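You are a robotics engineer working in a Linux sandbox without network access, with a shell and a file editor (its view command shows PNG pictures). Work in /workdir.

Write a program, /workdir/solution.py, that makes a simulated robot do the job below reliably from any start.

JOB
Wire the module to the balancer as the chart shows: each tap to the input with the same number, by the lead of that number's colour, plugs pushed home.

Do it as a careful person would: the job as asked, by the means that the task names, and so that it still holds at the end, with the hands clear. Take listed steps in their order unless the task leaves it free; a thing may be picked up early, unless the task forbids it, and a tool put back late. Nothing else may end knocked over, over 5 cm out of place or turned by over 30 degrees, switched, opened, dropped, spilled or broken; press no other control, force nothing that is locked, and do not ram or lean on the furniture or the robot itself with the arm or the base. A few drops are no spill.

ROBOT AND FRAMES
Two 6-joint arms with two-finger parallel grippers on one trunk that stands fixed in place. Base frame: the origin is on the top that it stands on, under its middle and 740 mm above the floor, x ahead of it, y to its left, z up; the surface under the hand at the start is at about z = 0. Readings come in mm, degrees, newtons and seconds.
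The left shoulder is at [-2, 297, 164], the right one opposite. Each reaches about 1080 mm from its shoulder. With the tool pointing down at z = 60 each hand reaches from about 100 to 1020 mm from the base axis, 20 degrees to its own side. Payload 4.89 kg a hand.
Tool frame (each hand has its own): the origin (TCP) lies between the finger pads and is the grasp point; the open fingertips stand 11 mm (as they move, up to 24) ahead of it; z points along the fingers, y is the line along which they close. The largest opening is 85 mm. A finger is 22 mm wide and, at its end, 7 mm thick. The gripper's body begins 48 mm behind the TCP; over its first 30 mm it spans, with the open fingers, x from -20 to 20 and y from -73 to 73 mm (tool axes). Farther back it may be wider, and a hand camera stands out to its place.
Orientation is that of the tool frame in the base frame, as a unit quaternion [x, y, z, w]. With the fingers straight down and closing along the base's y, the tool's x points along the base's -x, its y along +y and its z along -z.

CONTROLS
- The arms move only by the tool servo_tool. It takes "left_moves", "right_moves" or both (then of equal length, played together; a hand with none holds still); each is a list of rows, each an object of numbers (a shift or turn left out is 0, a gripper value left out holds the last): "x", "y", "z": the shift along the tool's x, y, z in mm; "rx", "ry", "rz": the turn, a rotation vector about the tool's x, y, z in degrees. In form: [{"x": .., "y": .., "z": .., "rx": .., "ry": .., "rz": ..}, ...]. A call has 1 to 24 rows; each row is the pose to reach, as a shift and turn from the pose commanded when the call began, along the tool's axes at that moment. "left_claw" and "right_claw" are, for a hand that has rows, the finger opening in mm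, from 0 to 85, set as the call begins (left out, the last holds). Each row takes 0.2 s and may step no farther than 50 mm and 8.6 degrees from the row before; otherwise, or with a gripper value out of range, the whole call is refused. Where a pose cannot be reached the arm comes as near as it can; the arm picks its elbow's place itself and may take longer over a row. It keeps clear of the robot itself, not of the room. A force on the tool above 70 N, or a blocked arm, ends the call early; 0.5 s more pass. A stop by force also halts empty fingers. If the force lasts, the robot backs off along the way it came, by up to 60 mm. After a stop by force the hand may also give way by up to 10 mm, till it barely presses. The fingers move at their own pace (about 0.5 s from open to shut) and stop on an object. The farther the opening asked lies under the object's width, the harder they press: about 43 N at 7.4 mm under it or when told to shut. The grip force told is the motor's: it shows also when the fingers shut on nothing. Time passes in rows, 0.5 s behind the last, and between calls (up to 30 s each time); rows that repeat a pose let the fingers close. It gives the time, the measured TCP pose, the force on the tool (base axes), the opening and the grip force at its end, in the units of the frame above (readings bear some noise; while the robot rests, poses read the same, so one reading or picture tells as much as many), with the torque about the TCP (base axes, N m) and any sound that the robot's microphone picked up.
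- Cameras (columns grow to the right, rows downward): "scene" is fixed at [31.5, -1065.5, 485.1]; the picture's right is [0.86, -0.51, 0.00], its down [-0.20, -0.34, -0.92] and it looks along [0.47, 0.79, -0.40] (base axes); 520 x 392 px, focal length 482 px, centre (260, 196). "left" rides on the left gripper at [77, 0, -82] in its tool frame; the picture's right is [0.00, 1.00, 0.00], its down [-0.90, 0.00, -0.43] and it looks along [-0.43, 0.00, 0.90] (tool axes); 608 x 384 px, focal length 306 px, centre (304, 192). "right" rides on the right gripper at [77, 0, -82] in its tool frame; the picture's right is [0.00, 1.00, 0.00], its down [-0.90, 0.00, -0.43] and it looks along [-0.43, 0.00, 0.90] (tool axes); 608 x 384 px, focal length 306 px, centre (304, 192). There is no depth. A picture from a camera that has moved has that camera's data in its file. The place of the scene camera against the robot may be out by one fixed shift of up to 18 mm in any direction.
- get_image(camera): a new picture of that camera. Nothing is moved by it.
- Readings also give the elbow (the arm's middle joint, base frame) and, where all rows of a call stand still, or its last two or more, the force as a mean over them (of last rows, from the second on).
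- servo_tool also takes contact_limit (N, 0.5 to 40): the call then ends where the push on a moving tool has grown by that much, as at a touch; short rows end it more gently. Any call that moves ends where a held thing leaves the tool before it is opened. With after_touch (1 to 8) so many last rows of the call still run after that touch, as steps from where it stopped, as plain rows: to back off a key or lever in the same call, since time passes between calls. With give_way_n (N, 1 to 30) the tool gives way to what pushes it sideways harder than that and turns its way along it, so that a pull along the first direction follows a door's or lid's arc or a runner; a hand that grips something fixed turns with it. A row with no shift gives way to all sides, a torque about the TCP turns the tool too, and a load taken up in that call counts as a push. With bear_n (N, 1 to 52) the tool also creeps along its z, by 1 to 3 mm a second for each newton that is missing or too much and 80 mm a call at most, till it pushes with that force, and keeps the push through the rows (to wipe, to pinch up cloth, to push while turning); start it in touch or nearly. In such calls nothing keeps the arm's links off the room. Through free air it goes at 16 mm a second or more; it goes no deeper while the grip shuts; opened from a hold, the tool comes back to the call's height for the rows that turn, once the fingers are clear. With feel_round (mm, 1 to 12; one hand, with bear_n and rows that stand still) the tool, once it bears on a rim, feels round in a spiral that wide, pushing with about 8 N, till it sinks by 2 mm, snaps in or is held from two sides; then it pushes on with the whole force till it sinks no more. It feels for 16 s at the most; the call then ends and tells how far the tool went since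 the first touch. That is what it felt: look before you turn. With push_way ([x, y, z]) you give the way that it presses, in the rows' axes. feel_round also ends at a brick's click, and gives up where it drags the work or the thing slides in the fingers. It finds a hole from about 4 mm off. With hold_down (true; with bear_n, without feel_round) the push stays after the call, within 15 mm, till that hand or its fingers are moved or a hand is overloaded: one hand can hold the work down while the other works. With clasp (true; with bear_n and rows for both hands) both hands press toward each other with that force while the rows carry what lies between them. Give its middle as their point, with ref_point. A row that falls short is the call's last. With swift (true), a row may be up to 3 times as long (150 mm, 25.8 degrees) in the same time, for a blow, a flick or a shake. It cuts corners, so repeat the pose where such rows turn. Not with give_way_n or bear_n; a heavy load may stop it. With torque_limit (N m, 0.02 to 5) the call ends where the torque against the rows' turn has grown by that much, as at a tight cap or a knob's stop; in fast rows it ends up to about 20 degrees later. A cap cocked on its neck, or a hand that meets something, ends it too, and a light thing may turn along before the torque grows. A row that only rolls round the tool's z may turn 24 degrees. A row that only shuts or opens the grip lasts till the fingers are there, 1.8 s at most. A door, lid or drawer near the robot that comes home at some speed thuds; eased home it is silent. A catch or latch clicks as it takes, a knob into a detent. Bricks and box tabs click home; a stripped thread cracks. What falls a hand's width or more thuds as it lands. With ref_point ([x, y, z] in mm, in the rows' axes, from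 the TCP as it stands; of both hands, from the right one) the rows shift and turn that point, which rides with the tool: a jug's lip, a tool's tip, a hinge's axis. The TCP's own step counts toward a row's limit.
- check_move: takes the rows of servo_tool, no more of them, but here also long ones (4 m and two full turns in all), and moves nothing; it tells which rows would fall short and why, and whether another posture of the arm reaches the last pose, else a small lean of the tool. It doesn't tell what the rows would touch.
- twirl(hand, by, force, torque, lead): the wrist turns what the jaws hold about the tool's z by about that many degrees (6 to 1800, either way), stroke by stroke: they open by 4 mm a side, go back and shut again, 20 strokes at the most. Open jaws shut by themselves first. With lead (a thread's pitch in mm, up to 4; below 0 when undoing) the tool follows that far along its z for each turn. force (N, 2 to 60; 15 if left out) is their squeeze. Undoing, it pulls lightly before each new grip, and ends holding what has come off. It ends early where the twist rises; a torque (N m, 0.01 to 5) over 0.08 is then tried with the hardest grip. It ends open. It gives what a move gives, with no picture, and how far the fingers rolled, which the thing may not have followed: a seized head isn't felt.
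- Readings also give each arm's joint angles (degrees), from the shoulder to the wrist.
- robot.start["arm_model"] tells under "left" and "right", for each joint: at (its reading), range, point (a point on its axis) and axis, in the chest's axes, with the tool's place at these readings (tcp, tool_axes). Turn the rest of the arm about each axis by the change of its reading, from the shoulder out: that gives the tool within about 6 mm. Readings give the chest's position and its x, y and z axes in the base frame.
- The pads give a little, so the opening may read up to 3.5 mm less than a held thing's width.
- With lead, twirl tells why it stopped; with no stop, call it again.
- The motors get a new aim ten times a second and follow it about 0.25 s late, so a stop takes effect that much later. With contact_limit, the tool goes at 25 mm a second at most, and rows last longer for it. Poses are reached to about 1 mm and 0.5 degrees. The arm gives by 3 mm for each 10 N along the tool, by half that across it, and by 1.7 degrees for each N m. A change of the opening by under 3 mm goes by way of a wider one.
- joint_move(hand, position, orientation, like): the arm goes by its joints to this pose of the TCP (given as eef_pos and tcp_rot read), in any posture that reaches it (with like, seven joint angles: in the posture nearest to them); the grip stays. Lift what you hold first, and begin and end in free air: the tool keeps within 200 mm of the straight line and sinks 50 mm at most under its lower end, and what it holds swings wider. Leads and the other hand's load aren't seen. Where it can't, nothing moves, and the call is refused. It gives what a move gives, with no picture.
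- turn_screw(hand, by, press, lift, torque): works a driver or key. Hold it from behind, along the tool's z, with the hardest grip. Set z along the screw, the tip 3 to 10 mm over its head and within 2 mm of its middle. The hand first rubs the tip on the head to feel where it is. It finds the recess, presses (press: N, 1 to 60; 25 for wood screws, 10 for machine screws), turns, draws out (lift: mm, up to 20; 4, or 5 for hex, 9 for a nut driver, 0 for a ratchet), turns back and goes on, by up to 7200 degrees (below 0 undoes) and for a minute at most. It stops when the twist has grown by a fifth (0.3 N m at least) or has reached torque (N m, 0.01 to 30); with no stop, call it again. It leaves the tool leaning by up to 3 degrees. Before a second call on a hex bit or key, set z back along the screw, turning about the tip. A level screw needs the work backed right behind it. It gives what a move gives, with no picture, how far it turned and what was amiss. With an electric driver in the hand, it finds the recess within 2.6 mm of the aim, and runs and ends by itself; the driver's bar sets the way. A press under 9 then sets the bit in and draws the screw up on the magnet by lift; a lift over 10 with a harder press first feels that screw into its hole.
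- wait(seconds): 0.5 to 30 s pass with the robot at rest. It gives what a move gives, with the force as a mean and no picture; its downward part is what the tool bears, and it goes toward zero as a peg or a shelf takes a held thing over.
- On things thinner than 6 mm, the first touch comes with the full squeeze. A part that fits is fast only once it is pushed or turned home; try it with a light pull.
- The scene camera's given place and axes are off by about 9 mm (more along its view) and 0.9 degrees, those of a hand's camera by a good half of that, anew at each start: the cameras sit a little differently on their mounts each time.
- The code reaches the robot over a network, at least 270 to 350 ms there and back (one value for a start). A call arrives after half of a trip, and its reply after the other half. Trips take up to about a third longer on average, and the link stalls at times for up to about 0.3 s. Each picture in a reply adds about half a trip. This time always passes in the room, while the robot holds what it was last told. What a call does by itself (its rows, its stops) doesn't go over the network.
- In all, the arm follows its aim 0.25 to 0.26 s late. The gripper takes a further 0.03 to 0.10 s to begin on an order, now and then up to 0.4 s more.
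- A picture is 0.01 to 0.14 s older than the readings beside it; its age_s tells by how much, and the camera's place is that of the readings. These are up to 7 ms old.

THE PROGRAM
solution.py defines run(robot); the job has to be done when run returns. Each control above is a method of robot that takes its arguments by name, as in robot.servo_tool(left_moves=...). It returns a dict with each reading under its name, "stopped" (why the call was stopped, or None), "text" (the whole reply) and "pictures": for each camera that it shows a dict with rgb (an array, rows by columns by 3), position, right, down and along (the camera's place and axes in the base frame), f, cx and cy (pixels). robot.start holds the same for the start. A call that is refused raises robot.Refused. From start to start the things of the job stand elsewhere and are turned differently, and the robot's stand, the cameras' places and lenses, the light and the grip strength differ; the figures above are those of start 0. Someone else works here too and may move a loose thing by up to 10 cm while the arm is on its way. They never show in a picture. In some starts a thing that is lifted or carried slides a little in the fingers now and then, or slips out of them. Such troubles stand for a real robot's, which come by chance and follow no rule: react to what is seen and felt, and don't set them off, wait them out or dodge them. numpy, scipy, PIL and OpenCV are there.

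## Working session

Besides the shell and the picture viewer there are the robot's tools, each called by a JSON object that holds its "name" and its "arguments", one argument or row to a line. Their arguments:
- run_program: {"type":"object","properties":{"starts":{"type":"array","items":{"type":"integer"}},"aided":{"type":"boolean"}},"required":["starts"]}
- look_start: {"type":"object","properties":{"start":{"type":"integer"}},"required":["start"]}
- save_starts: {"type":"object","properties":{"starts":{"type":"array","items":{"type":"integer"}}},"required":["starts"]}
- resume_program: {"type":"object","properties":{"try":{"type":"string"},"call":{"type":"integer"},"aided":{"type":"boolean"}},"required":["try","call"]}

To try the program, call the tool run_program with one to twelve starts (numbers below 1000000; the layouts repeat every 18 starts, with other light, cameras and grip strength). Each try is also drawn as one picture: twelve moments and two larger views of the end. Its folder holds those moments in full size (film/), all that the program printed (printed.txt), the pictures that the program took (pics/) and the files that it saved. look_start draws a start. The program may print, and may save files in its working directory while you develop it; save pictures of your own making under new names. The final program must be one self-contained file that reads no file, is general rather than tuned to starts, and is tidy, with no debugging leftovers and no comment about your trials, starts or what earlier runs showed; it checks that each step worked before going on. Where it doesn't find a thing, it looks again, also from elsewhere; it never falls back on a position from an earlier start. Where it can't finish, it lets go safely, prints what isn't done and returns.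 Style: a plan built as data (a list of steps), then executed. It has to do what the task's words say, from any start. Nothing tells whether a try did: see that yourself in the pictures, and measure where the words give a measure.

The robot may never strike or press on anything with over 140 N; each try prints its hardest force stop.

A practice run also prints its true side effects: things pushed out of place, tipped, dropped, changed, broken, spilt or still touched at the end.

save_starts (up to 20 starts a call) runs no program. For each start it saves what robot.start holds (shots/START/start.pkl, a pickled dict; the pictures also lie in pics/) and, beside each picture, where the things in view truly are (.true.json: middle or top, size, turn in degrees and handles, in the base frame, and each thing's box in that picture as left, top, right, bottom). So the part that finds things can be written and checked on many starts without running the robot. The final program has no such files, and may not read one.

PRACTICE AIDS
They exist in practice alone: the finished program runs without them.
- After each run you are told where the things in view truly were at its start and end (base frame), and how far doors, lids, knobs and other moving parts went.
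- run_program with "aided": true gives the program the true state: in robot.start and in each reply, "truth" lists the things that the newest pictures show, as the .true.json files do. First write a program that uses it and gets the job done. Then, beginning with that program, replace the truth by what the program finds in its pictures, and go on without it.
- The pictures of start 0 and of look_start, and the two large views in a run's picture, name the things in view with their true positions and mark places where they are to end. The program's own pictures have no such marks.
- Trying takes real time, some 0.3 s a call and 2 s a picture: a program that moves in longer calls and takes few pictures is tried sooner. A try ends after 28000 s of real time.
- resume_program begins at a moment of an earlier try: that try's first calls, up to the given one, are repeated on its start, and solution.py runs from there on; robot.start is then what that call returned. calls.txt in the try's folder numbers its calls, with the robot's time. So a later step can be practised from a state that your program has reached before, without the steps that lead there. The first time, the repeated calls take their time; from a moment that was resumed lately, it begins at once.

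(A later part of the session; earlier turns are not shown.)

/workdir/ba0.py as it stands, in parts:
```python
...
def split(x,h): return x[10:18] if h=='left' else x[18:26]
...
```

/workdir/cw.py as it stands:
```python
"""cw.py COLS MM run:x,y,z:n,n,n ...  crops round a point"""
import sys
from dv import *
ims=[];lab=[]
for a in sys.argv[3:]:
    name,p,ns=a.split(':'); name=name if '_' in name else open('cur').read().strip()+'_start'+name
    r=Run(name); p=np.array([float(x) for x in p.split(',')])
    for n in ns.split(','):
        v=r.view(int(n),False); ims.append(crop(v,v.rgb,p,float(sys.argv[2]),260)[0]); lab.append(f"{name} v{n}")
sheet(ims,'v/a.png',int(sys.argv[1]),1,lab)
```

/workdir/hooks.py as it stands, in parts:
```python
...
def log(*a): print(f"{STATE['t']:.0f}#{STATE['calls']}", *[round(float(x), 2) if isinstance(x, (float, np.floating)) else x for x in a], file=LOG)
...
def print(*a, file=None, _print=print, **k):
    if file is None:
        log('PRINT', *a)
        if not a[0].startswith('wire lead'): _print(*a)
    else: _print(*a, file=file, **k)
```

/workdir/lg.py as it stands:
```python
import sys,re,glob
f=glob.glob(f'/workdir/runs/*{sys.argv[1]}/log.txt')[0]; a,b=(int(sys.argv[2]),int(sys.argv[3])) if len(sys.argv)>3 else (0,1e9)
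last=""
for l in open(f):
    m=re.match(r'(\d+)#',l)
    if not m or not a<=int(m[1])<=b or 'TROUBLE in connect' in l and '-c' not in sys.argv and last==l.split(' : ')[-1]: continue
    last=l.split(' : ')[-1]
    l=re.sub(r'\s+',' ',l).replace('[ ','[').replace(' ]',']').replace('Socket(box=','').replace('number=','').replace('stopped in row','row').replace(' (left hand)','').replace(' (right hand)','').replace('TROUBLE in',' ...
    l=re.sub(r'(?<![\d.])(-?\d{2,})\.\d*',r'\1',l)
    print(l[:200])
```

```bash
cd /workdir; python3 cw.py 6 45 15:208,281,6:23,24,25 15:351,179,6:43,44,45 15:126,155,6:53,54,55,58,59,60; python3 lg.py 033_start6 229 520 | grep -E "fit|seize|\. " | cut -c1-150;  python3 lg.py 033_start10 784 860 | grep -E "fit|seize|\. " | cut -c1-150; python3 lg.py 033_start7 2550 2750 | grep -E "fit|seize|\. " | cut -c1-150
```

```text
229#113 . l [437 233 131] F [0.4, -0.1, 0.5] w 12 row 4: LIMIT 
252#127 fit red [32, 33, 34] [205 354 6.2] q 0.9 lead 0.07 pin z 0.02 boot z 0.02 root 45 te [1.6 -0.4 0.7] 
252#127 seize pin right merit -0.59 open 17 slant 0.0 wound 55 56  
265#133 . r [230 377 32] F [-0.5, 0.2, 0.0] w 16 row 4: LIMIT 
268#135 !! seize : the fingers met something on the way in 
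288#147 fit red [37, 38, 39] [321 399 6.9] q 0.89 lead 0.07 pin z 0.02 boot z 0.13 root 48 te [1.3 -1.1 -0.1] 
288#147 seize pin right merit 1.11 open 17 slant 0.0 wound -90 157  
362#175 held red top [42, 43] q 0.49 tip [2.8 0.2 0.7] deg 0.12 te [1.5 0. -0.8] 
368#177 . l [265 247 107] F [0.9, 0.3, 1.7] w 13 row 5: LIMIT 
375#182 . l [277 246 89] F [-0.1, -0.4, 2.0] w 13 heard: snap row 8: LIMIT 
398#196 fit red [46, 47, 48] [253 375 5.7] q 0.93 lead 0.12 pin z 0.04 boot z -0.0 root 27 te [1.1 -1.4 0.9] 
398#196 seize lead left merit -9.22 open 19 slant 28 wound 43 42 anchor [274 247 71] 
406#198 . l [288 400 84] F [0.2, 0.2, 0.2] w 19 left hand out of reach, approached as far as the arm can: row 6 (row 6: the arm would meet the robots 
407#199 . l [287 400 83] F [-0.2, -0.5, 0.4] w 19 left hand out of reach, approached as far as the arm can: row 1 (row 1: the arm would meet the robot
410#201 !! seize : the fingers met something on the way in 
427#212 fit red [51, 52, 53] [253 375 5.9] q 0.94 lead 0.12 pin z 0.04 boot z 0.0 root 27 te [0.9 -1.5 0.7] 
427#212 seize lead left merit -9.17 open 19 slant 28 wound 45 40 anchor [274 247 71] 
432#213 . l [278 405 103] F [0.1, -0.3, 0.0] w 19 left hand out of reach, approached as far as the arm can: row 4 (row 4: the arm would meet the robot
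433#214 . l [286 401 78] F [0.1, 0.6, 0.0] w 19 left hand out of reach, approached as far as the arm can: row 3 (row 3: the arm would meet the robots 
434#215 . l [286 401 78] F [0.0, 0.1, -0.2] w 19 left hand out of reach, approached as far as the arm can: row 1 (row 1: the arm would meet the robots
437#217 !! seize : the fingers met something on the way in 
453#228 fit red [56, 57, 58] [253 375 6.1] q 0.96 lead 0.09 pin z 0.04 boot z -0.06 root 27 te [0.8 -1.4 0.5] 
453#228 seize lead left merit -9.41 open 19 slant 28 wound 39 50 anchor [274 247 71] 
463#230 . l [287 402 84] F [-0.4, -0.4, 0.5] w 19 left hand out of reach, approached as far as the arm can: row 5 (row 5: the arm would meet the robot
464#231 . l [287 402 84] F [-1.4, 1.0, -0.3] w 19 left hand out of reach, approached as far as the arm can: row 1 (row 1: the arm would meet the robot
466#233 !! seize : the fingers met something on the way in 
482#244 fit red [61, 62, 63] [253 375 6.] q 0.92 lead 0.12 pin z 0.04 boot z 0.03 root 27 te [1.1 -1.3 0.6] 
500#255 fit brown [66, 67, 68] [274 680 6.5] q 0.8 lead 0.06 pin z 0.03 boot z 0.16 root 104 te [0.3 -0.4 0.2] 
500#255 seize pin left merit 3.19 open 17 slant 0.0 wound -16 -85  
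784#385 . r [278 59 85] F [-0.2, -0.5, 1.7] w 12 heard: snap row 8: LIMIT 
806#400 fit black [83, 84, 85] [194 221 5.5] q 0.84 lead 0.05 pin z 0.02 boot z -0.05 root 43 te [-0.1 -0.2 1.3] 
806#400 seize pin right merit 0.68 open 17 slant 0.0 wound 118 60 anchor [275 58 71] 
813#402 . r [223 231 47] F [0.1, -0.3, 0.2] w 17 row 1: LIMIT 
815#404 !! seize : the fingers met something on the way in 
837#417 fit black [88, 89, 90] [194 222 5.5] q 0.8 lead 0.01 pin z 0.04 boot z 0.17 root 44 te [-0.6 -0.6 1.1] 
840#418 . r [193 146 100] F [0.1, 0.2, 0.0] w 85 right hand out of reach, approached as far as the arm can: row 6 (row 6: the arm would meet the robot
840#419 fit black [88, 89, 90, 91] [194 222 5.5] q 0.78 lead 0.04 pin z 0.02 boot z -0.02 root 44 te [-0.8 -0.6 1.3] 
840#419 seize pin right merit 0.93 open 17 slant 0.0 wound 81 96 anchor [275 58 71] 
850#423 . r [220 229 27] F [-0.8, 0.2, 2.4] w 16 row 5: LIMIT 
853#425 !! seize : the fingers met something on the way in 
2559#1226 module False [0. 0. 0.] 
2569#1234 label 234 [-2. 0. 0.5] 
2580#1241 fit red [235, 236, 237] [464 46 117] q 0.79 lead 0.06 pin z -1.0 boot z 0.01 root 172 te [0.9 1.1 -1.5] 
2580#1241 seize top left merit 2.83 open 23 slant 1.15 wound 179 179 anchor [273 46 71] 
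2593#1247 . l [463 46 146] F [0.5, 0.7, 0.9] w 23 row 5: LIMIT 
2596#1249 !! seize : the fingers met something on the way in 
2602#1254 module False [0. 0. 0.] 
2609#1260 label 242 [-2. -1.9 1.5] 
2618#1267 fit red [243, 244, 245] [463 46 118] q 0.81 lead 0.04 pin z -1.0 boot z -0.04 root 173 te [1. 0.6 -2.5] 
2618#1267 seize lead left merit -11 open 13 slant 0.0 wound 4 0 anchor [273 46 71] 
2625#1269 . l [456 95 156] F [0.9, -0.7, 0.5] w 13 row 1: LIMIT 
2627#1271 !! seize : the fingers met something on the way in 
2631#1275 module False [0. 0. 0.] 
2638#1281 label 250 [-2. -1.9 1.5] 
2648#1288 fit red [251, 252, 253] [464 47 119] q 0.77 lead 0.05 pin z -1.0 boot z -0.0 root 173 te [0.9 0.5 -3.] 
2648#1288 seize lead left merit -9.73 open 19 slant 0.0 wound 1 0 anchor [273 46 71] 
2671#1297 . l [414 115 225] F [-2.9, -1.4, -3.9] w 2.3 row 3: LIMIT 
2674#1298 . l [432 89 268] F [0.2, -1.1, -5.1] w 2.3 heard: pop row 3: LIMIT 
2689#1306 module False [0. 0. 0.] 
2709#1321 fit red [260, 261, 262] [406 86 6.7] q 0.78 lead 0.05 pin z 0.02 boot z 1.0 root 116 te [0.3 1.6 1.1] 
2709#1321 seize lead left merit -12 open 13 slant 0.0 wound -71 -6 anchor [273 46 71] 
2724#1325 . l [446 120 135] F [-1.8, 0.4, 4.1] w 12 row 4: LIMIT 
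2726#1327 !! seize : the fingers met something on the way in 
2730#1331 module False [0. 0. 0.] 
2744#1342 fit red [267, 268, 269] [464 46 118] q 0.84 lead 0.02 pin z -1.0 boot z -0.02 root 162 te [0.3 0.9 -1.5] 
2748#1344 fit red [267, 268, 269, 270] [464 46 118] q 0.86 lead 0.04 pin z -1.0 boot z 0.01 root 161 te [0.3 0.5 -1.1] 
```

View /workdir/v/a.png

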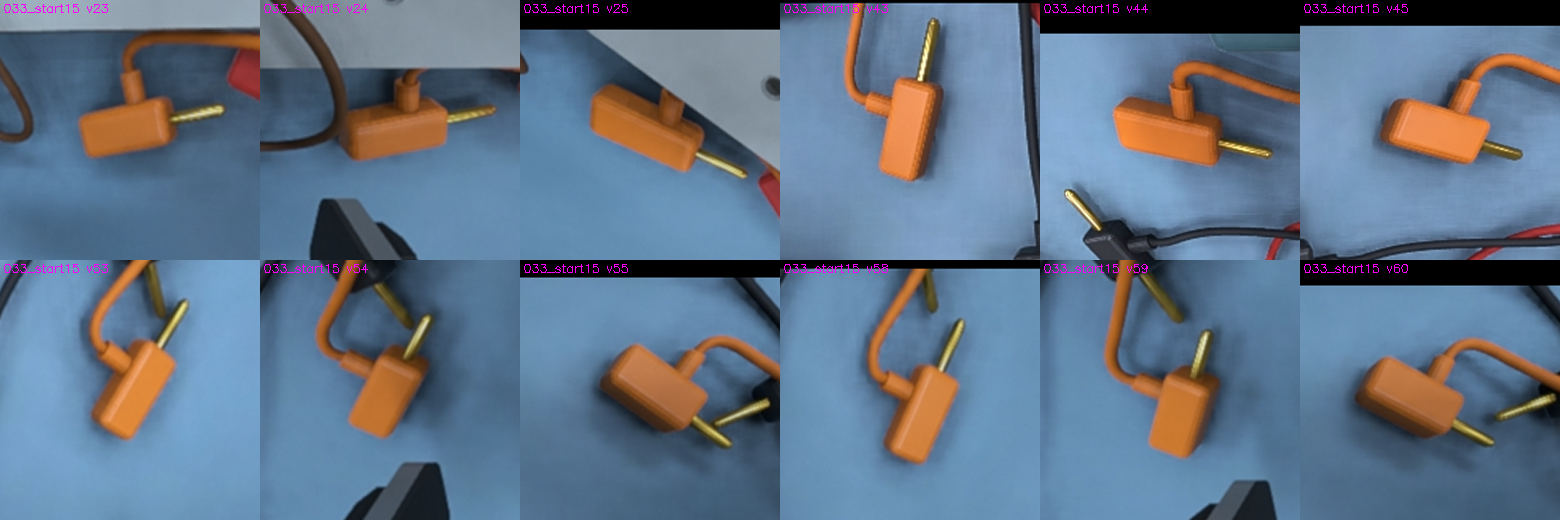

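```bash
cd /workdir; cat runs/0{13,15,33}_start*/log.txt 2>/dev/null | grep -E "  shut " | awk '{print $4, $5}' | sort | uniq -c | tr '\n' ';'; echo; python3 - <<'E'
import re,glob,numpy as np
R=[]
for f in sorted(glob.glob('runs/033_start*/log.txt')):
    if 'start13' in f: continue
    for l in open(f):
        m=re.search(r'^(\d+)#.*held (\w+) top (\[.*?\]) q ([-\d.]+) tip moved \[(.*?)\] deg ([\d.]+)(?: true-est \[(.*?)\])?',l)
        if m:
            tip=np.linalg.norm(np.array(m[5].split(),float)); te=np.array(m[7].split(),float) if m[7] else None
            R.append((tip,float(m[6]),float(m[4]),f[5:16],m[1],m[2],m[3],te))
R.sort(key=lambda r:-r[0]); print(len(R))
for r in R[:16]: print('%.1f %.0f q%.2f'%r[:3],*r[3:])
print(np.percentile([r[2] for r in R],[2,5,10,25,50]))
E
cat runs/033_start{6,7,10,11,15,17}/log.txt | grep "gauge True" | awk '{printf "%.0f\n", $4*2}' | sort -n | uniq -c | awk '{printf "%s:%s ", $2/2, $1}'
```

```text
      3 body 0.0;      1 ends 21.3;     13 lead 0.0;      4 lead 0.1;      7 lead 0.2;      1 lead 0.3;      1 length 40.4;      1 length 41.2;      2 pin 0.0;      1 pin 0.1;      1 pin 0.2;      1 pin 14.8;      1 pin 15.4;      1 sides 17.4;      1 sides 18.1;     12 top 0.0;      4 top 0.1;      2 top 0.2;      1 top 47.7;
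126
24.9 37 q0.26 033_start11 1586 yellow [154, 155] [15.6  0.8 -5.2]
16.7 24 q0.21 033_start11 1546 yellow [151, 152] [ 6.8 -0.2 -1.7]
6.6 4 q0.55 033_start15 1800 blue [180, 181] None
6.3 4 q0.63 033_start7/ 2795 black [278, 279] [ 1.3 -0.2 -1.4]
6.2 7 q0.07 033_start15 2792 white [285, 286] None
4.8 2 q0.44 033_start6/ 93 orange [19, 20] [ 0.6 -0.2 -1.9]
4.6 3 q0.48 033_start6/ 823 black [97, 98] [ 0.9  0.3 -0.8]
4.6 2 q0.35 033_start17 188 orange [28, 29] [-0.7  0.   0.4]
4.3 6 q0.72 033_start6/ 2017 white [192, 193] None
4.1 5 q0.44 033_start6/ 1300 yellow [124, 125] [-0.9 -0.5 -0.3]
4.0 1 q0.43 033_start6/ 211 orange [28, 29] [ 1.7 -1.2  2.1]
3.9 4 q0.54 033_start17 1280 yellow [130, 131] [ 0.1 -1.   0.4]
3.8 2 q0.75 033_start17 1170 yellow [121, 122] [ 0.1  0.2 -0.2]
3.6 1 q0.50 033_start7/ 464 red [54, 55] [ 0.6  0.  -0.4]
3.5 2 q0.33 033_start6/ 2089 white [200, 201] None
3.5 1 q0.55 033_start7/ 164 orange [26, 27] [ 0.8 -0.4 -0.7]
[0.09  0.145 0.24  0.35  0.505]
-2.5:2 -1:2 -0.5:8 0:3 0:20 0.5:38 1:31 1.5:16 2:6 
```

```bash
cd /workdir; cat src/p1_body.py | sed -n 125,287p
```

```text
        return np.where((enter < leave) & (enter > 0), enter, np.inf), (middle - spread).argmax(axis=-1)


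def box_gap(beyond):
    """Signed distance from a box, given how far a point is beyond its faces along each axis."""
    return np.linalg.norm(np.maximum(beyond, 0), axis=-1) + np.minimum(beyond.max(axis=-1), 0)


# ---------------------------------------------------------------- the robot's body

SHOULDER = np.array([60.0, -420.0, 164.0])
UPPER_ARM, FOREARM, WRIST_ASIDE, WRIST_OUT, TOOL_LENGTH = 425.0, 392.0, 134.0, 100.0, 242.0
JOINT_LOW = np.array([-165, -90, 12, -60, 14, -172])
JOINT_HIGH = np.array([165, 105, 158, 265, 166, 172])
LINK_RADII = np.array([80, 68, 64, 50, 48, 48, 48, 50, 62, 62, 44, 42, 42, 42, 44, 44, 44, 44, 44, 42, 42])
FOOT_BALLS = 2
JOINT_SWEEP = np.array([10.0, 10.0, 7.0, 5.0, 4.5, 2.0])


def solve_arm(hand, poses):
    """Joint angles, how far they are within the arm's limits, and the middles of balls that cover its links."""
    poses = np.asarray(poses).reshape(-1, 4, 4)
    mirror = np.array([1.0, -SIDE[hand], 1.0])
    x, z, p = (poses[:, :3, k] * mirror for k in (0, 2, 3))
    wrist = p - TOOL_LENGTH * z - SHOULDER
    radius = np.hypot(wrist[:, 0], wrist[:, 1])
    q1 = np.arctan2(wrist[:, 1], wrist[:, 0]) - np.arcsin(np.minimum(WRIST_ASIDE / radius, 1))
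    out = np.column_stack([np.cos(q1), np.sin(q1), 0 * q1])
    aside = np.cross(UP, out)
    n = unit(np.cross(z, aside))
    end = wrist - WRIST_OUT * n - WRIST_ASIDE * aside
    far, high = dots(end, out), end[:, 2]
    bend = (far ** 2 + high ** 2 - UPPER_ARM ** 2 - FOREARM ** 2) / (2 * UPPER_ARM * FOREARM)
    q3 = np.arccos(np.clip(bend, -1, 1))
    q2 = np.arctan2(far, high) - np.arctan2(FOREARM * np.sin(q3), UPPER_ARM + FOREARM * np.cos(q3))
    q4 = q2 + q3 + np.arctan2(n[:, 2], dots(n, out))
    q5 = np.arccos(np.clip(dots(z, aside), -1, 1))
    q6 = np.arctan2(dots(np.cross(-n, x), z), dots(-n, x))
    q = np.degrees(np.column_stack([q1, q2, q3, q4, q5, q6]))
    slack = np.minimum(radius - WRIST_ASIDE - 25, 10 * np.minimum(q - JOINT_LOW, JOINT_HIGH - q).min(axis=1))
    elbow = UPPER_ARM * (np.sin(q2)[:, None] * out + np.cos(q2)[:, None] * UP)
    balls = [0 * out - 110 * UP, 0 * out]
    balls += [138 * aside + t * elbow for t in np.linspace(0, 1, 7)]
    balls += [elbow + t * (end - elbow) for t in np.linspace(0, 1, 6)]
    balls += [end - 20 * aside, end + 70 * aside, wrist - 115 * n, wrist - 15 * z, wrist + 40 * z, wrist + 85 * z]
    return q, slack, (np.stack(balls, axis=1) + SHOULDER) * mirror


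def place_tool(hand, joints):
    """The poses of the tool at these joint angles."""
    q1, q2, q3, q4, q5, q6 = np.radians(joints).T[..., None]
    out = np.hstack([np.cos(q1), np.sin(q1), 0 * q1])
    aside = np.cross(UP, out)
    n = np.cos(q4 - q2 - q3) * out + np.sin(q4 - q2 - q3) * UP
    z = np.cos(q5) * aside + np.sin(q5) * np.cross(aside, n)
    x = -np.cos(q6) * n - np.sin(q6) * np.cross(z, n)
    end = sum(length * (np.sin(q) * out + np.cos(q) * UP) for length, q in ((UPPER_ARM, q2), (FOREARM, q2 + q3)))
    p = SHOULDER + end + WRIST_OUT * n + WRIST_ASIDE * aside + TOOL_LENGTH * z
    x, z, p = (v * [1, -SIDE[hand], 1] for v in (x, z, p))
    poses = np.tile(np.eye(4), (len(p), 1, 1))
    poses[:, :3] = np.stack([x, np.cross(z, x), z, p], axis=2)
    return poses


def wrist_yaw(hand, poses):
    """How far the joints turn the tool about the vertical, whole turns included."""
    joints = solve_arm(hand, poses)[0]
    return SIDE[hand] * (joints[:, 5] - joints[:, 0])


def fingertip(opening):
    """How far the fingertips stand ahead of the TCP."""
    return 23.8 - 57.0 + np.sqrt(57.0 ** 2 - max(opening / 2 - 5, 0) ** 2)


@functools.cache
def hand_balls(opening):
    """Balls that cover the hand, as rows of x, y, z, radius in the tool frame; the fingers come first."""
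    h, tip = opening / 2, fingertip(opening)
    balls = []
    for s in (-1, 1):
        balls += [(x, s * (h + 3.2), tip - z, 3.2) for x in (-8, 0, 8) for z in (3.2, 12, 24)]
        balls += [(x, s * (h + 9), tip - z, 4.2) for x in (-4, 4) for z in (10, 22, 34)]
    for s in (-1, 1):
        balls += [(x, s * (h + y), tip - z, 10) for x in (-5, 5) for y, z in ((8, 46), (23, 51))]
        balls += [(0, s * (h / 2 + 38), -50, 15), (0, s * (h / 4 + 52), -72, 15), (0, s * (h / 2 + 10), -52, 20)]
    balls += [(0, -22, -82, 24), (0, 22, -82, 24), (0, 0, -128, 42), (-42, 0, -94, 20), (-42, 0, -114, 20),
              (81, 0, -101, 23), (53, 0, -116, 10)]
    return np.array(balls, float)


FINGER_BALLS = 30
COARSE_BALLS = np.r_[0:FINGER_BALLS:4, FINGER_BALLS:len(hand_balls(0))]


def finger_blocks(opening):
    """Middles and sizes of the blocks that make up the finger on the tool's +y side."""
    h, tip = opening / 2, fingertip(opening)
    spans = np.array([[[-11, h, tip - 38], [11, h + 6.5, tip]], [[-8, h, tip - 42], [8, h + 13, tip - 6]],
                      [[-15, h, tip - 62], [15, h + 33, tip - 42]], [[-20, -20, -150], [20, 70, tip - 62]]])
    return zip(spans.mean(axis=1), spans[:, 1] - spans[:, 0])


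def hand_gap(points, opening):
    """Distance of points (tool frame) from the fingers and their linkage."""
    folded = np.concatenate([np.abs(points[..., :2]), points[..., 2:]], axis=-1)
    return np.min([box_gap(np.abs(folded - middle) - size / 2) for middle, size in finger_blocks(opening)], axis=0)


Posture = namedtuple("Posture", "joints slack links hand radii")


def posture(hand, poses, opening):
    poses = np.asarray(poses).reshape(-1, 4, 4)
    joints, slack, links = solve_arm(hand, poses)
    balls = hand_balls(round(opening))
    placed = balls[:, :3] @ poses[:, :3, :3].transpose(0, 2, 1) + poses[:, None, :3, 3]
    return Posture(joints, slack, links, placed, balls[:, 3])


def ball_gap(a, radii_a, b, radii_b):
    """For each pose, the least distance between two sets of balls."""
    squares = dots(a, a)[:, :, None] + dots(b, b)[:, None, :] - 2 * a @ b.transpose(0, 2, 1)
    return (np.sqrt(np.maximum(squares, 0)) - radii_a[:, None] - radii_b).min(axis=(1, 2))


MAST = np.array([[10, 0, 35, 70], [-50, 0, 90, 60]] + [[-80 - 22 * k, 0, 160 + 70 * k, 45] for k in range(10)], float)


def self_gap(a):
    """How far the hand and wrist are from their own arm and from the mast, beyond what they must keep."""
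    ends = np.concatenate([a.hand[:, 3::6], a.hand[:, -7:], a.links[:, -6:]], axis=1)
    radii = np.concatenate([a.radii[3::6], a.radii[-7:], LINK_RADII[-6:]])
    own = ball_gap(ends, radii, a.links[:, :7], LINK_RADII[:7]) - 22
    forearm = ball_gap(a.hand[:, -7:], a.radii[-7:], a.links[:, 9:14], LINK_RADII[9:14]) - 12
    body = np.concatenate([ends, a.links[:, FOOT_BALLS:-6]], axis=1)
    mast = ball_gap(body, np.concatenate([radii, LINK_RADII[FOOT_BALLS:-6]]), MAST[None, :, :3], MAST[:, 3]) - 15
    return np.minimum(np.minimum(own, forearm), mast)


def hands_gap(a, b):
    """How far two hands are from each other, beyond what they must keep; fingers may meet."""
    n = FINGER_BALLS
    return np.minimum(ball_gap(a.hand[:, n:], a.radii[n:], b.hand, b.radii),
                      ball_gap(a.hand[:, :n], a.radii[:n], b.hand[:, n:], b.radii[n:])) - 6


def arms_gap(a, b):
    """How far two arms are from each other, beyond what they must keep."""
    return np.min([hands_gap(a, b), ball_gap(a.links, LINK_RADII, b.links, LINK_RADII) - 30,
                   ball_gap(a.links, LINK_RADII, b.hand[:, COARSE_BALLS], b.radii[COARSE_BALLS]) - 25,
                   ball_gap(a.hand[:, COARSE_BALLS], a.radii[COARSE_BALLS], b.links, LINK_RADII) - 25], axis=0)


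def room_gap(a, solids, margin):
    """How far an arm is from the bench and the solids, beyond the margin (links keep more)."""
    middles = np.concatenate([a.hand, a.links[:, FOOT_BALLS + 1:]], axis=1)
    radii = np.concatenate([a.radii, LINK_RADII[FOOT_BALLS + 1:] + 15])
    radii = radii + np.reshape(margin, (-1, 1)) * (np.arange(len(radii)) < len(a.radii))
    gap = (middles[..., 2] - radii).min(axis=1)
    for solid in solids:
        gap = np.minimum(gap, (solid.gap(middles) - radii).min(axis=1))
    return gap
```

```bash
cd /workdir; python3 lg.py 033_start15 2114 3000 | grep -v "study\|PRINT\|connect$" | cut -c1-165 | head -90
```

```text
2114#1006 . l [278 -108 87] F [-0.2, 0.7, 2.1] w 13 heard: snap row 8: LIMIT 
2114#1006 pushed 0.33 snap 1 F 2.1 boot 0 winding 103 view 
2117#1008 locate ===== white [module] stuck None pinched False 
2136#1019 fit white [217, 218, 219] [229 -302 6.8] q 0.71 lead 0.04 pin z 0.04 boot z -0.06 root 25 
2136#1019 connect 
2136#1019 seize lead left merit -7.1 open 19 slant 0.0 wound -16 119 anchor [274 -108 71] 
2154#1027 lift 
2156#1028 put_down [334 -303 3.] 
2174#1032 locate ===== white [module] stuck None pinched False 
2191#1043 fit white [222, 223, 224] [367 -283 6.5] q 0.81 lead 0.06 pin z -0.0 boot z 0.01 root 68 
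2191#1043 connect 
2191#1043 seize body right merit -5.79 open 25 slant 0.59 wound -37 121 anchor [274 -108 71] 
2203#1048 lift 
2205#1049 put_down [398 -231 3.] 
2219#1053 locate ===== white [module] stuck None pinched False 
2235#1064 fit white [227, 228, 229] [396 -222 7.3] q 0.74 lead 0.06 pin z 0.0 boot z -0.17 root 79 
2235#1064 connect 
2235#1064 seize lead right merit -5.85 open 19 slant 0.0 wound -52 146 anchor [274 -108 71] 
2245#1069 lift 
2247#1070 put_down [338 -239 3.] 
2260#1074 locate ===== white [module] stuck None pinched False 
2276#1085 fit white [232, 233, 234] [337 -251 6.2] q 0.78 lead 0.04 pin z 0.01 boot z 0.01 root 38 
2276#1085 connect 
2276#1085 seize lead right merit -5.21 open 19 slant 0.0 wound -60 136 anchor [274 -108 71] 
2288#1091 lift 
2290#1092 put_down [390 -283 3.] 
2305#1096 locate ===== white [module] stuck None pinched False 
2320#1107 fit white [237, 238, 239] [415 -257 7.8] q 0.83 lead 0.1 pin z -0.02 boot z -0.24 root 59 
2320#1107 connect 
2320#1107 seize lead right merit -5.59 open 19 slant 0.0 wound -48 154 anchor [274 -108 71] 
2334#1116 lift 
2336#1117 put_down [402 -343 3.] 
2346#1119 . r [398 -320 37] F [-0.2, 0.6, 1.9] w 2.6 row 15: LIMIT 
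2349#1121 locate ===== white [module] stuck None pinched False 
2363#1132 fit white [242, 243, 244] [411 -331 11] q 0.82 lead 0.07 pin z 0.19 boot z -0.36 root 63 
2363#1132 connect 
2363#1132 seize lead right merit -8.22 open 19 slant 0.0 wound -55 137 anchor [274 -108 71] 
2376#1138 shut right lead 0.0 
2378#1140 !! seize : the fingers shut to 0.0 mm 
2378#1140 locate ===== white [module] stuck None pinched False 
2393#1151 fit white [247, 248, 249] [411 -331 12] q 0.83 lead 0.06 pin z 0.18 boot z -0.47 root 62 
2393#1151 connect 
2393#1151 seize lead right merit -7.67 open 19 slant 0.0 wound -53 143 anchor [274 -108 71] 
2405#1156 lift 
2407#1157 put_down [346 -367 3.] 
2417#1159 . r [350 -350 37] F [0.1, 0.1, 1.5] w 1.9 row 14: LIMIT 
2419#1161 locate ===== white [module] stuck None pinched False 
2435#1172 fit white [252, 253, 254] [344 -357 7.7] q 0.73 lead 0.05 pin z -0.0 boot z -0.22 root 48 
2435#1172 connect 
2435#1172 seize lead right merit -6.1 open 19 slant 0.0 wound 44 40 anchor [274 -108 71] 
2445#1176 lift 
2447#1177 put_down [382 -199 3.] 
2464#1179 . r [380 -177 37] F [1.0, 0.3, 2.3] w 1.7 row 14: LIMIT 
2466#1181 locate ===== white [module] stuck None pinched False 
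2481#1192 fit white [257, 258, 259] [395 -208 8.2] q 0.79 lead 0.06 pin z 0.04 boot z -0.1 root 81 
2481#1192 connect 
2481#1192 seize body right merit -6.39 open 25 slant 5.8 wound 31 26 anchor [274 -108 71] 
2490#1196 lift 
2493#1197 put_down [334 -231 3.] 
2507#1201 locate ===== white [module] stuck None pinched False 
2523#1212 fit white [262, 263, 264] [335 -227 8.] q 0.77 lead 0.08 pin z -0.03 boot z -0.4 root 45 
2523#1212 connect 
2523#1212 seize lead right merit -5.79 open 19 slant 0.0 wound -85 141 anchor [274 -108 71] 
2533#1217 lift 
2536#1218 put_down [134 -147 3.] 
2558#1222 locate ===== white [module] stuck None pinched False 
2592#1237 fit white [267, 268, 269] [136 -153 7.6] q 0.76 lead 0.07 pin z 0.01 boot z -0.28 root 106 
2592#1237 connect 
2592#1237 seize lead right merit -5.25 open 19 slant 0.0 wound 39 37 anchor [274 -108 71] 
2612#1247 lift 
2615#1248 put_down [198 -175 3.] 
2633#1252 locate ===== white [module] stuck None pinched False 
2650#1263 fit white [272, 273, 274] [201 -182 7.7] q 0.77 lead 0.12 pin z 0.02 boot z -0.26 root 36 
2650#1263 connect 
2650#1263 seize lead right merit -5.4 open 19 slant 0.0 wound 6 38 anchor [274 -108 71] 
2666#1271 lift 
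2668#1272 put_down [334 -307 3.] 
2689#1276 locate ===== white [module] stuck None pinched False 
2705#1287 fit white [277, 278, 279] [375 -309 5.9] q 0.82 lead 0.06 pin z 0.03 boot z -0.02 root 79 
2705#1287 connect 
2705#1287 seize pin right merit 2.62 open 17 slant 0.0 wound -56 113 anchor [274 -108 71] 
2720#1295 lift 
2722#1296 hand_over 
2730#1297 receive [370 -240 140] 
2733#1300 held white pin [280, 281] q 0.69 tip [0.5 0. -0.3] deg 2.48 
2745#1308 insert module, 7) 
2764#1314 held white top [282, 283] q 0.34 tip [0.2 -0.2 0.8] deg 1.37 
2770#1316 . l [444 -86 151] F [-0.6, -0.2, 0.8] w 13 row 6: LIMIT 
2770#1317 gauge True 1.48 
2778#1321 . l [436 -88 136] F [3.3, 0.7, 4.5] w 12 heard: snap row 7: LIMIT 
```

```bash
cd /workdir; python3 cw.py 6 45 15:229,-302,6:217,218 15:367,-283,6:222,223 15:396,-222,7:227,228 15:337,-251,6:232,233 15:415,-257,7:237,238 15:344,-357,7:252,253 15:395,-208,8:257,258 15:136,-153,7:267,268 15:375,-309,6:277,278
```

```text
(no output)
```

View /workdir/v/a.png

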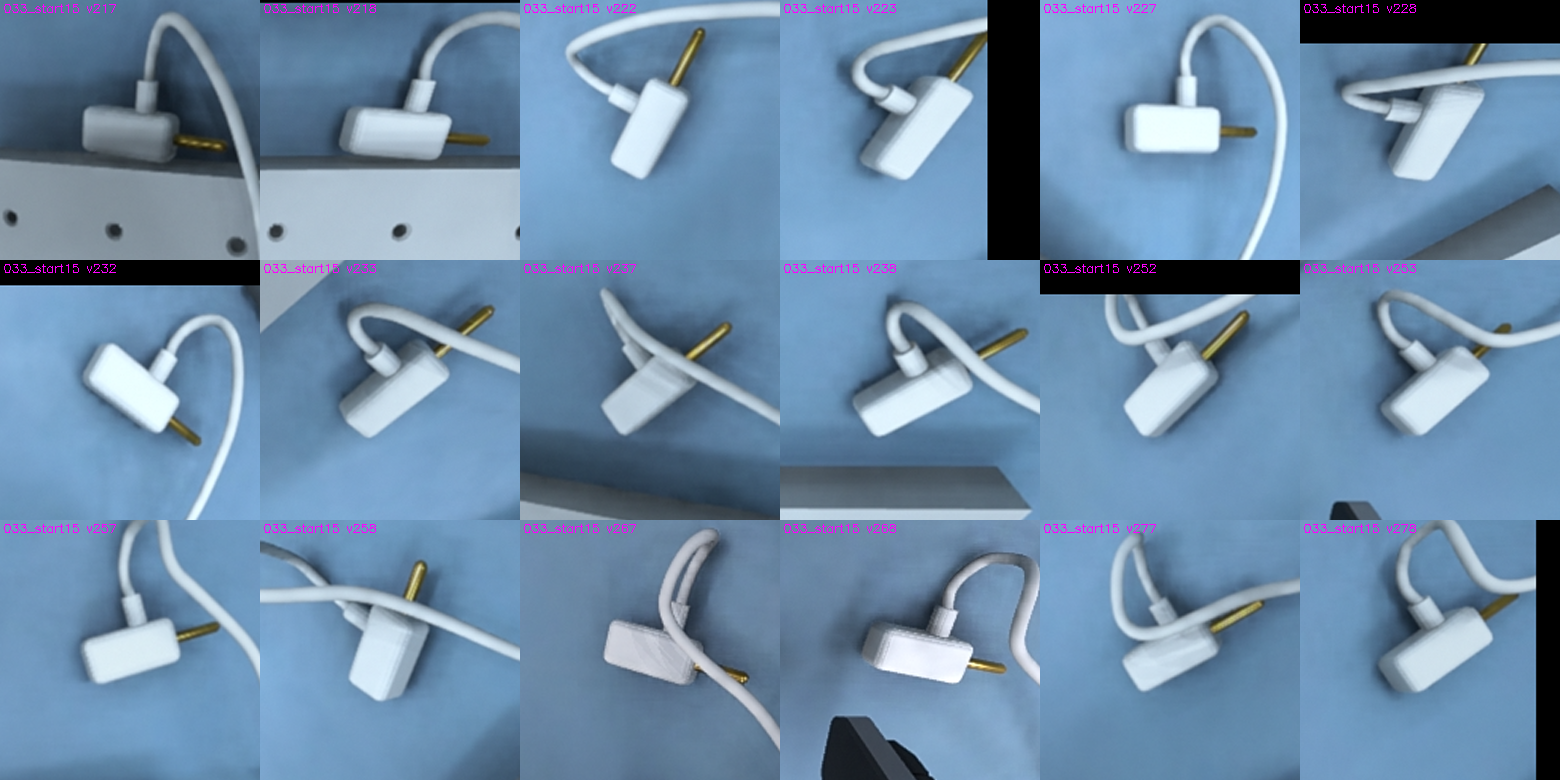

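```bash
cd /workdir; python3 lg.py 033_start10 511 600 | grep -v "study\|PRINT\|connect$" | cut -c1-215 | head -50; python3 lg.py 033_start7 40 80 | cut -c1-200; python3 lg.py 033_start7 1495 1545 | cut -c1-160; python3 lg.py 033_start15 735 765 | cut -c1-160; python3 lg.py 033_start15 1830 1857 | cut -c1-160;  python3 lg.py 033_start6 500 515 | cut -c1-160
```

```text
511#256 . r [276 26 86] F [-0.5, 1.3, 1.4] w 12 heard: snap row 8: LIMIT 
511#256 pushed 0.4 snap 1 F 1.4 boot 12 winding -96 view 
514#258 locate ===== brown [module] stuck None pinched False 
536#271 fit brown [57, 58, 59] [189 312 7.1] q 0.79 lead 0.04 pin z 0.04 boot z 0.22 root 41 te [-1. -0.5 0.5] 
536#271 connect 
536#271 seize pin right merit -8.05 open 17 slant 16 wound 11 13 anchor [275 27 71] 
550#278 lift 
553#279 hand_over 
564#280 receive [293 192 139] 
567#283 held brown pin [60, 61] q 0.7 tip [-0.9 0.3 -0.3] deg 6.45 te [-0.6 -1.1 0.9] 
567#283 !! receive : the other hand cannot reach the plug 
567#283 !! hand_over : the plug could not be handed over 
567#283 put_down [335 270 3.] 
583#288 !! connect : the plug could not be handed over 
583#288 locate ===== brown [module] stuck None pinched False 
40#29 locate ===== orange [module, balancer] stuck None pinched False 
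44#33 study [174 225 7.] 
57#40 fit orange [16, 17, 18] [178 228 7.4] q 0.77 lead 0.04 pin z 0.03 boot z 0.31 root 57 te [0.4 0.3 0.4] 
57#40 connect 
57#40 seize pin left merit 2.3 open 17 slant 11 wound -26 -40  
73#47 lift 
75#48 hand_over 
76#49 . l [156 208 58] F [-0.4, -0.9, 0.0] w 0.3 row 1: the held thing left the tool 
76#49 !! hand_over : the left hand was stopped on its way 
76#49 PRINT wire lead 4: the left hand was stopped on its way 
76#49 give_up 
79#51 locate ===== orange [module, balancer] stuck None pinched False 
1495#723 insert balancer, 5) 
1512#728 held green top [143, 144] q 0.33 tip [0.8 -1. 0.5] deg 1.85 
1518#730 . l [266 -47 105] F [0.5, 0.4, 0.5] w 13 row 7: LIMIT 
1519#731 gauge True -0.35 
1523#734 . l [274 -47 104] F [-0.6, 1.7, 1.6] w 13 row 4: LIMIT 
1528#736 . l [276 -47 91] F [1.0, 0.4, -0.8] w 13 the left tool went since the first touch: [0.7, 1.0, -16] heard: snap row 2: it sank and bears again, or is he
1530#737 . l [276 -47 91] F [-0.1, -0.3, 1.1] w 13 row 4: LIMIT 
1539#740 . l [277 -47 93] F [4.0, 2.1, 1.5] w 13 row 5: LIMIT 
1539#741 pushed 6.0 snap 1 F 1.5 boot 0 winding 38 view 145 
1543#742 !! insert : the plug slipped in the left hand 
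1543#742 PRINT wire lead 6: the plug slipped in the left hand 
1543#742 give_up 
735#348 study [392 240 7.] 
745#355 fit black [86, 87, 88] [394 236 6.1] q 0.75 lead 0.04 pin z 0.02 boot z -0.13 root 79 te [0.5 -1.1 0.7] 
745#355 connect 
745#355 seize pin left merit 3.03 open 17 slant 0.0 wound -14 -10  
759#361 . l [397 207 24] F [-0.3, -0.2, 0.7] w 16 row 5: LIMIT 
760#362 lift 
763#363 . l [397 206 53] F [0.0, 0.4, 0.1] w 0.0 row 5: the held thing left the tool 
763#363 !! lift : the plug slipped in the left hand 
763#363 PRINT wire lead 1: the plug slipped in the left hand 
763#363 give_up 
1837#873 fit blue [184, 185, 186] [272 -378 7.6] q 0.91 lead 0.07 pin z 0.02 boot z 0.19 root 7.67 
1837#873 connect 
1837#873 seize pin left merit 1.25 open 17 slant 0.0 wound -38 0 anchor [274 -77 71] 
1854#881 lift 
1856#882 !! lift : the plug slipped in the left hand 
1856#882 PRINT wire lead 7: the plug slipped in the left hand 
1856#882 give_up 
500#255 fit brown [66, 67, 68] [274 680 6.5] q 0.8 lead 0.06 pin z 0.03 boot z 0.16 root 104 te [0.3 -0.4 0.2] 
500#255 connect 
500#255 seize pin left merit 3.19 open 17 slant 0.0 wound -16 -85  
512#260 lift 
514#261 !! lift : the plug slipped in the left hand 
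514#261 PRINT wire lead 2: the plug slipped in the left hand 
514#261 give_up 
```

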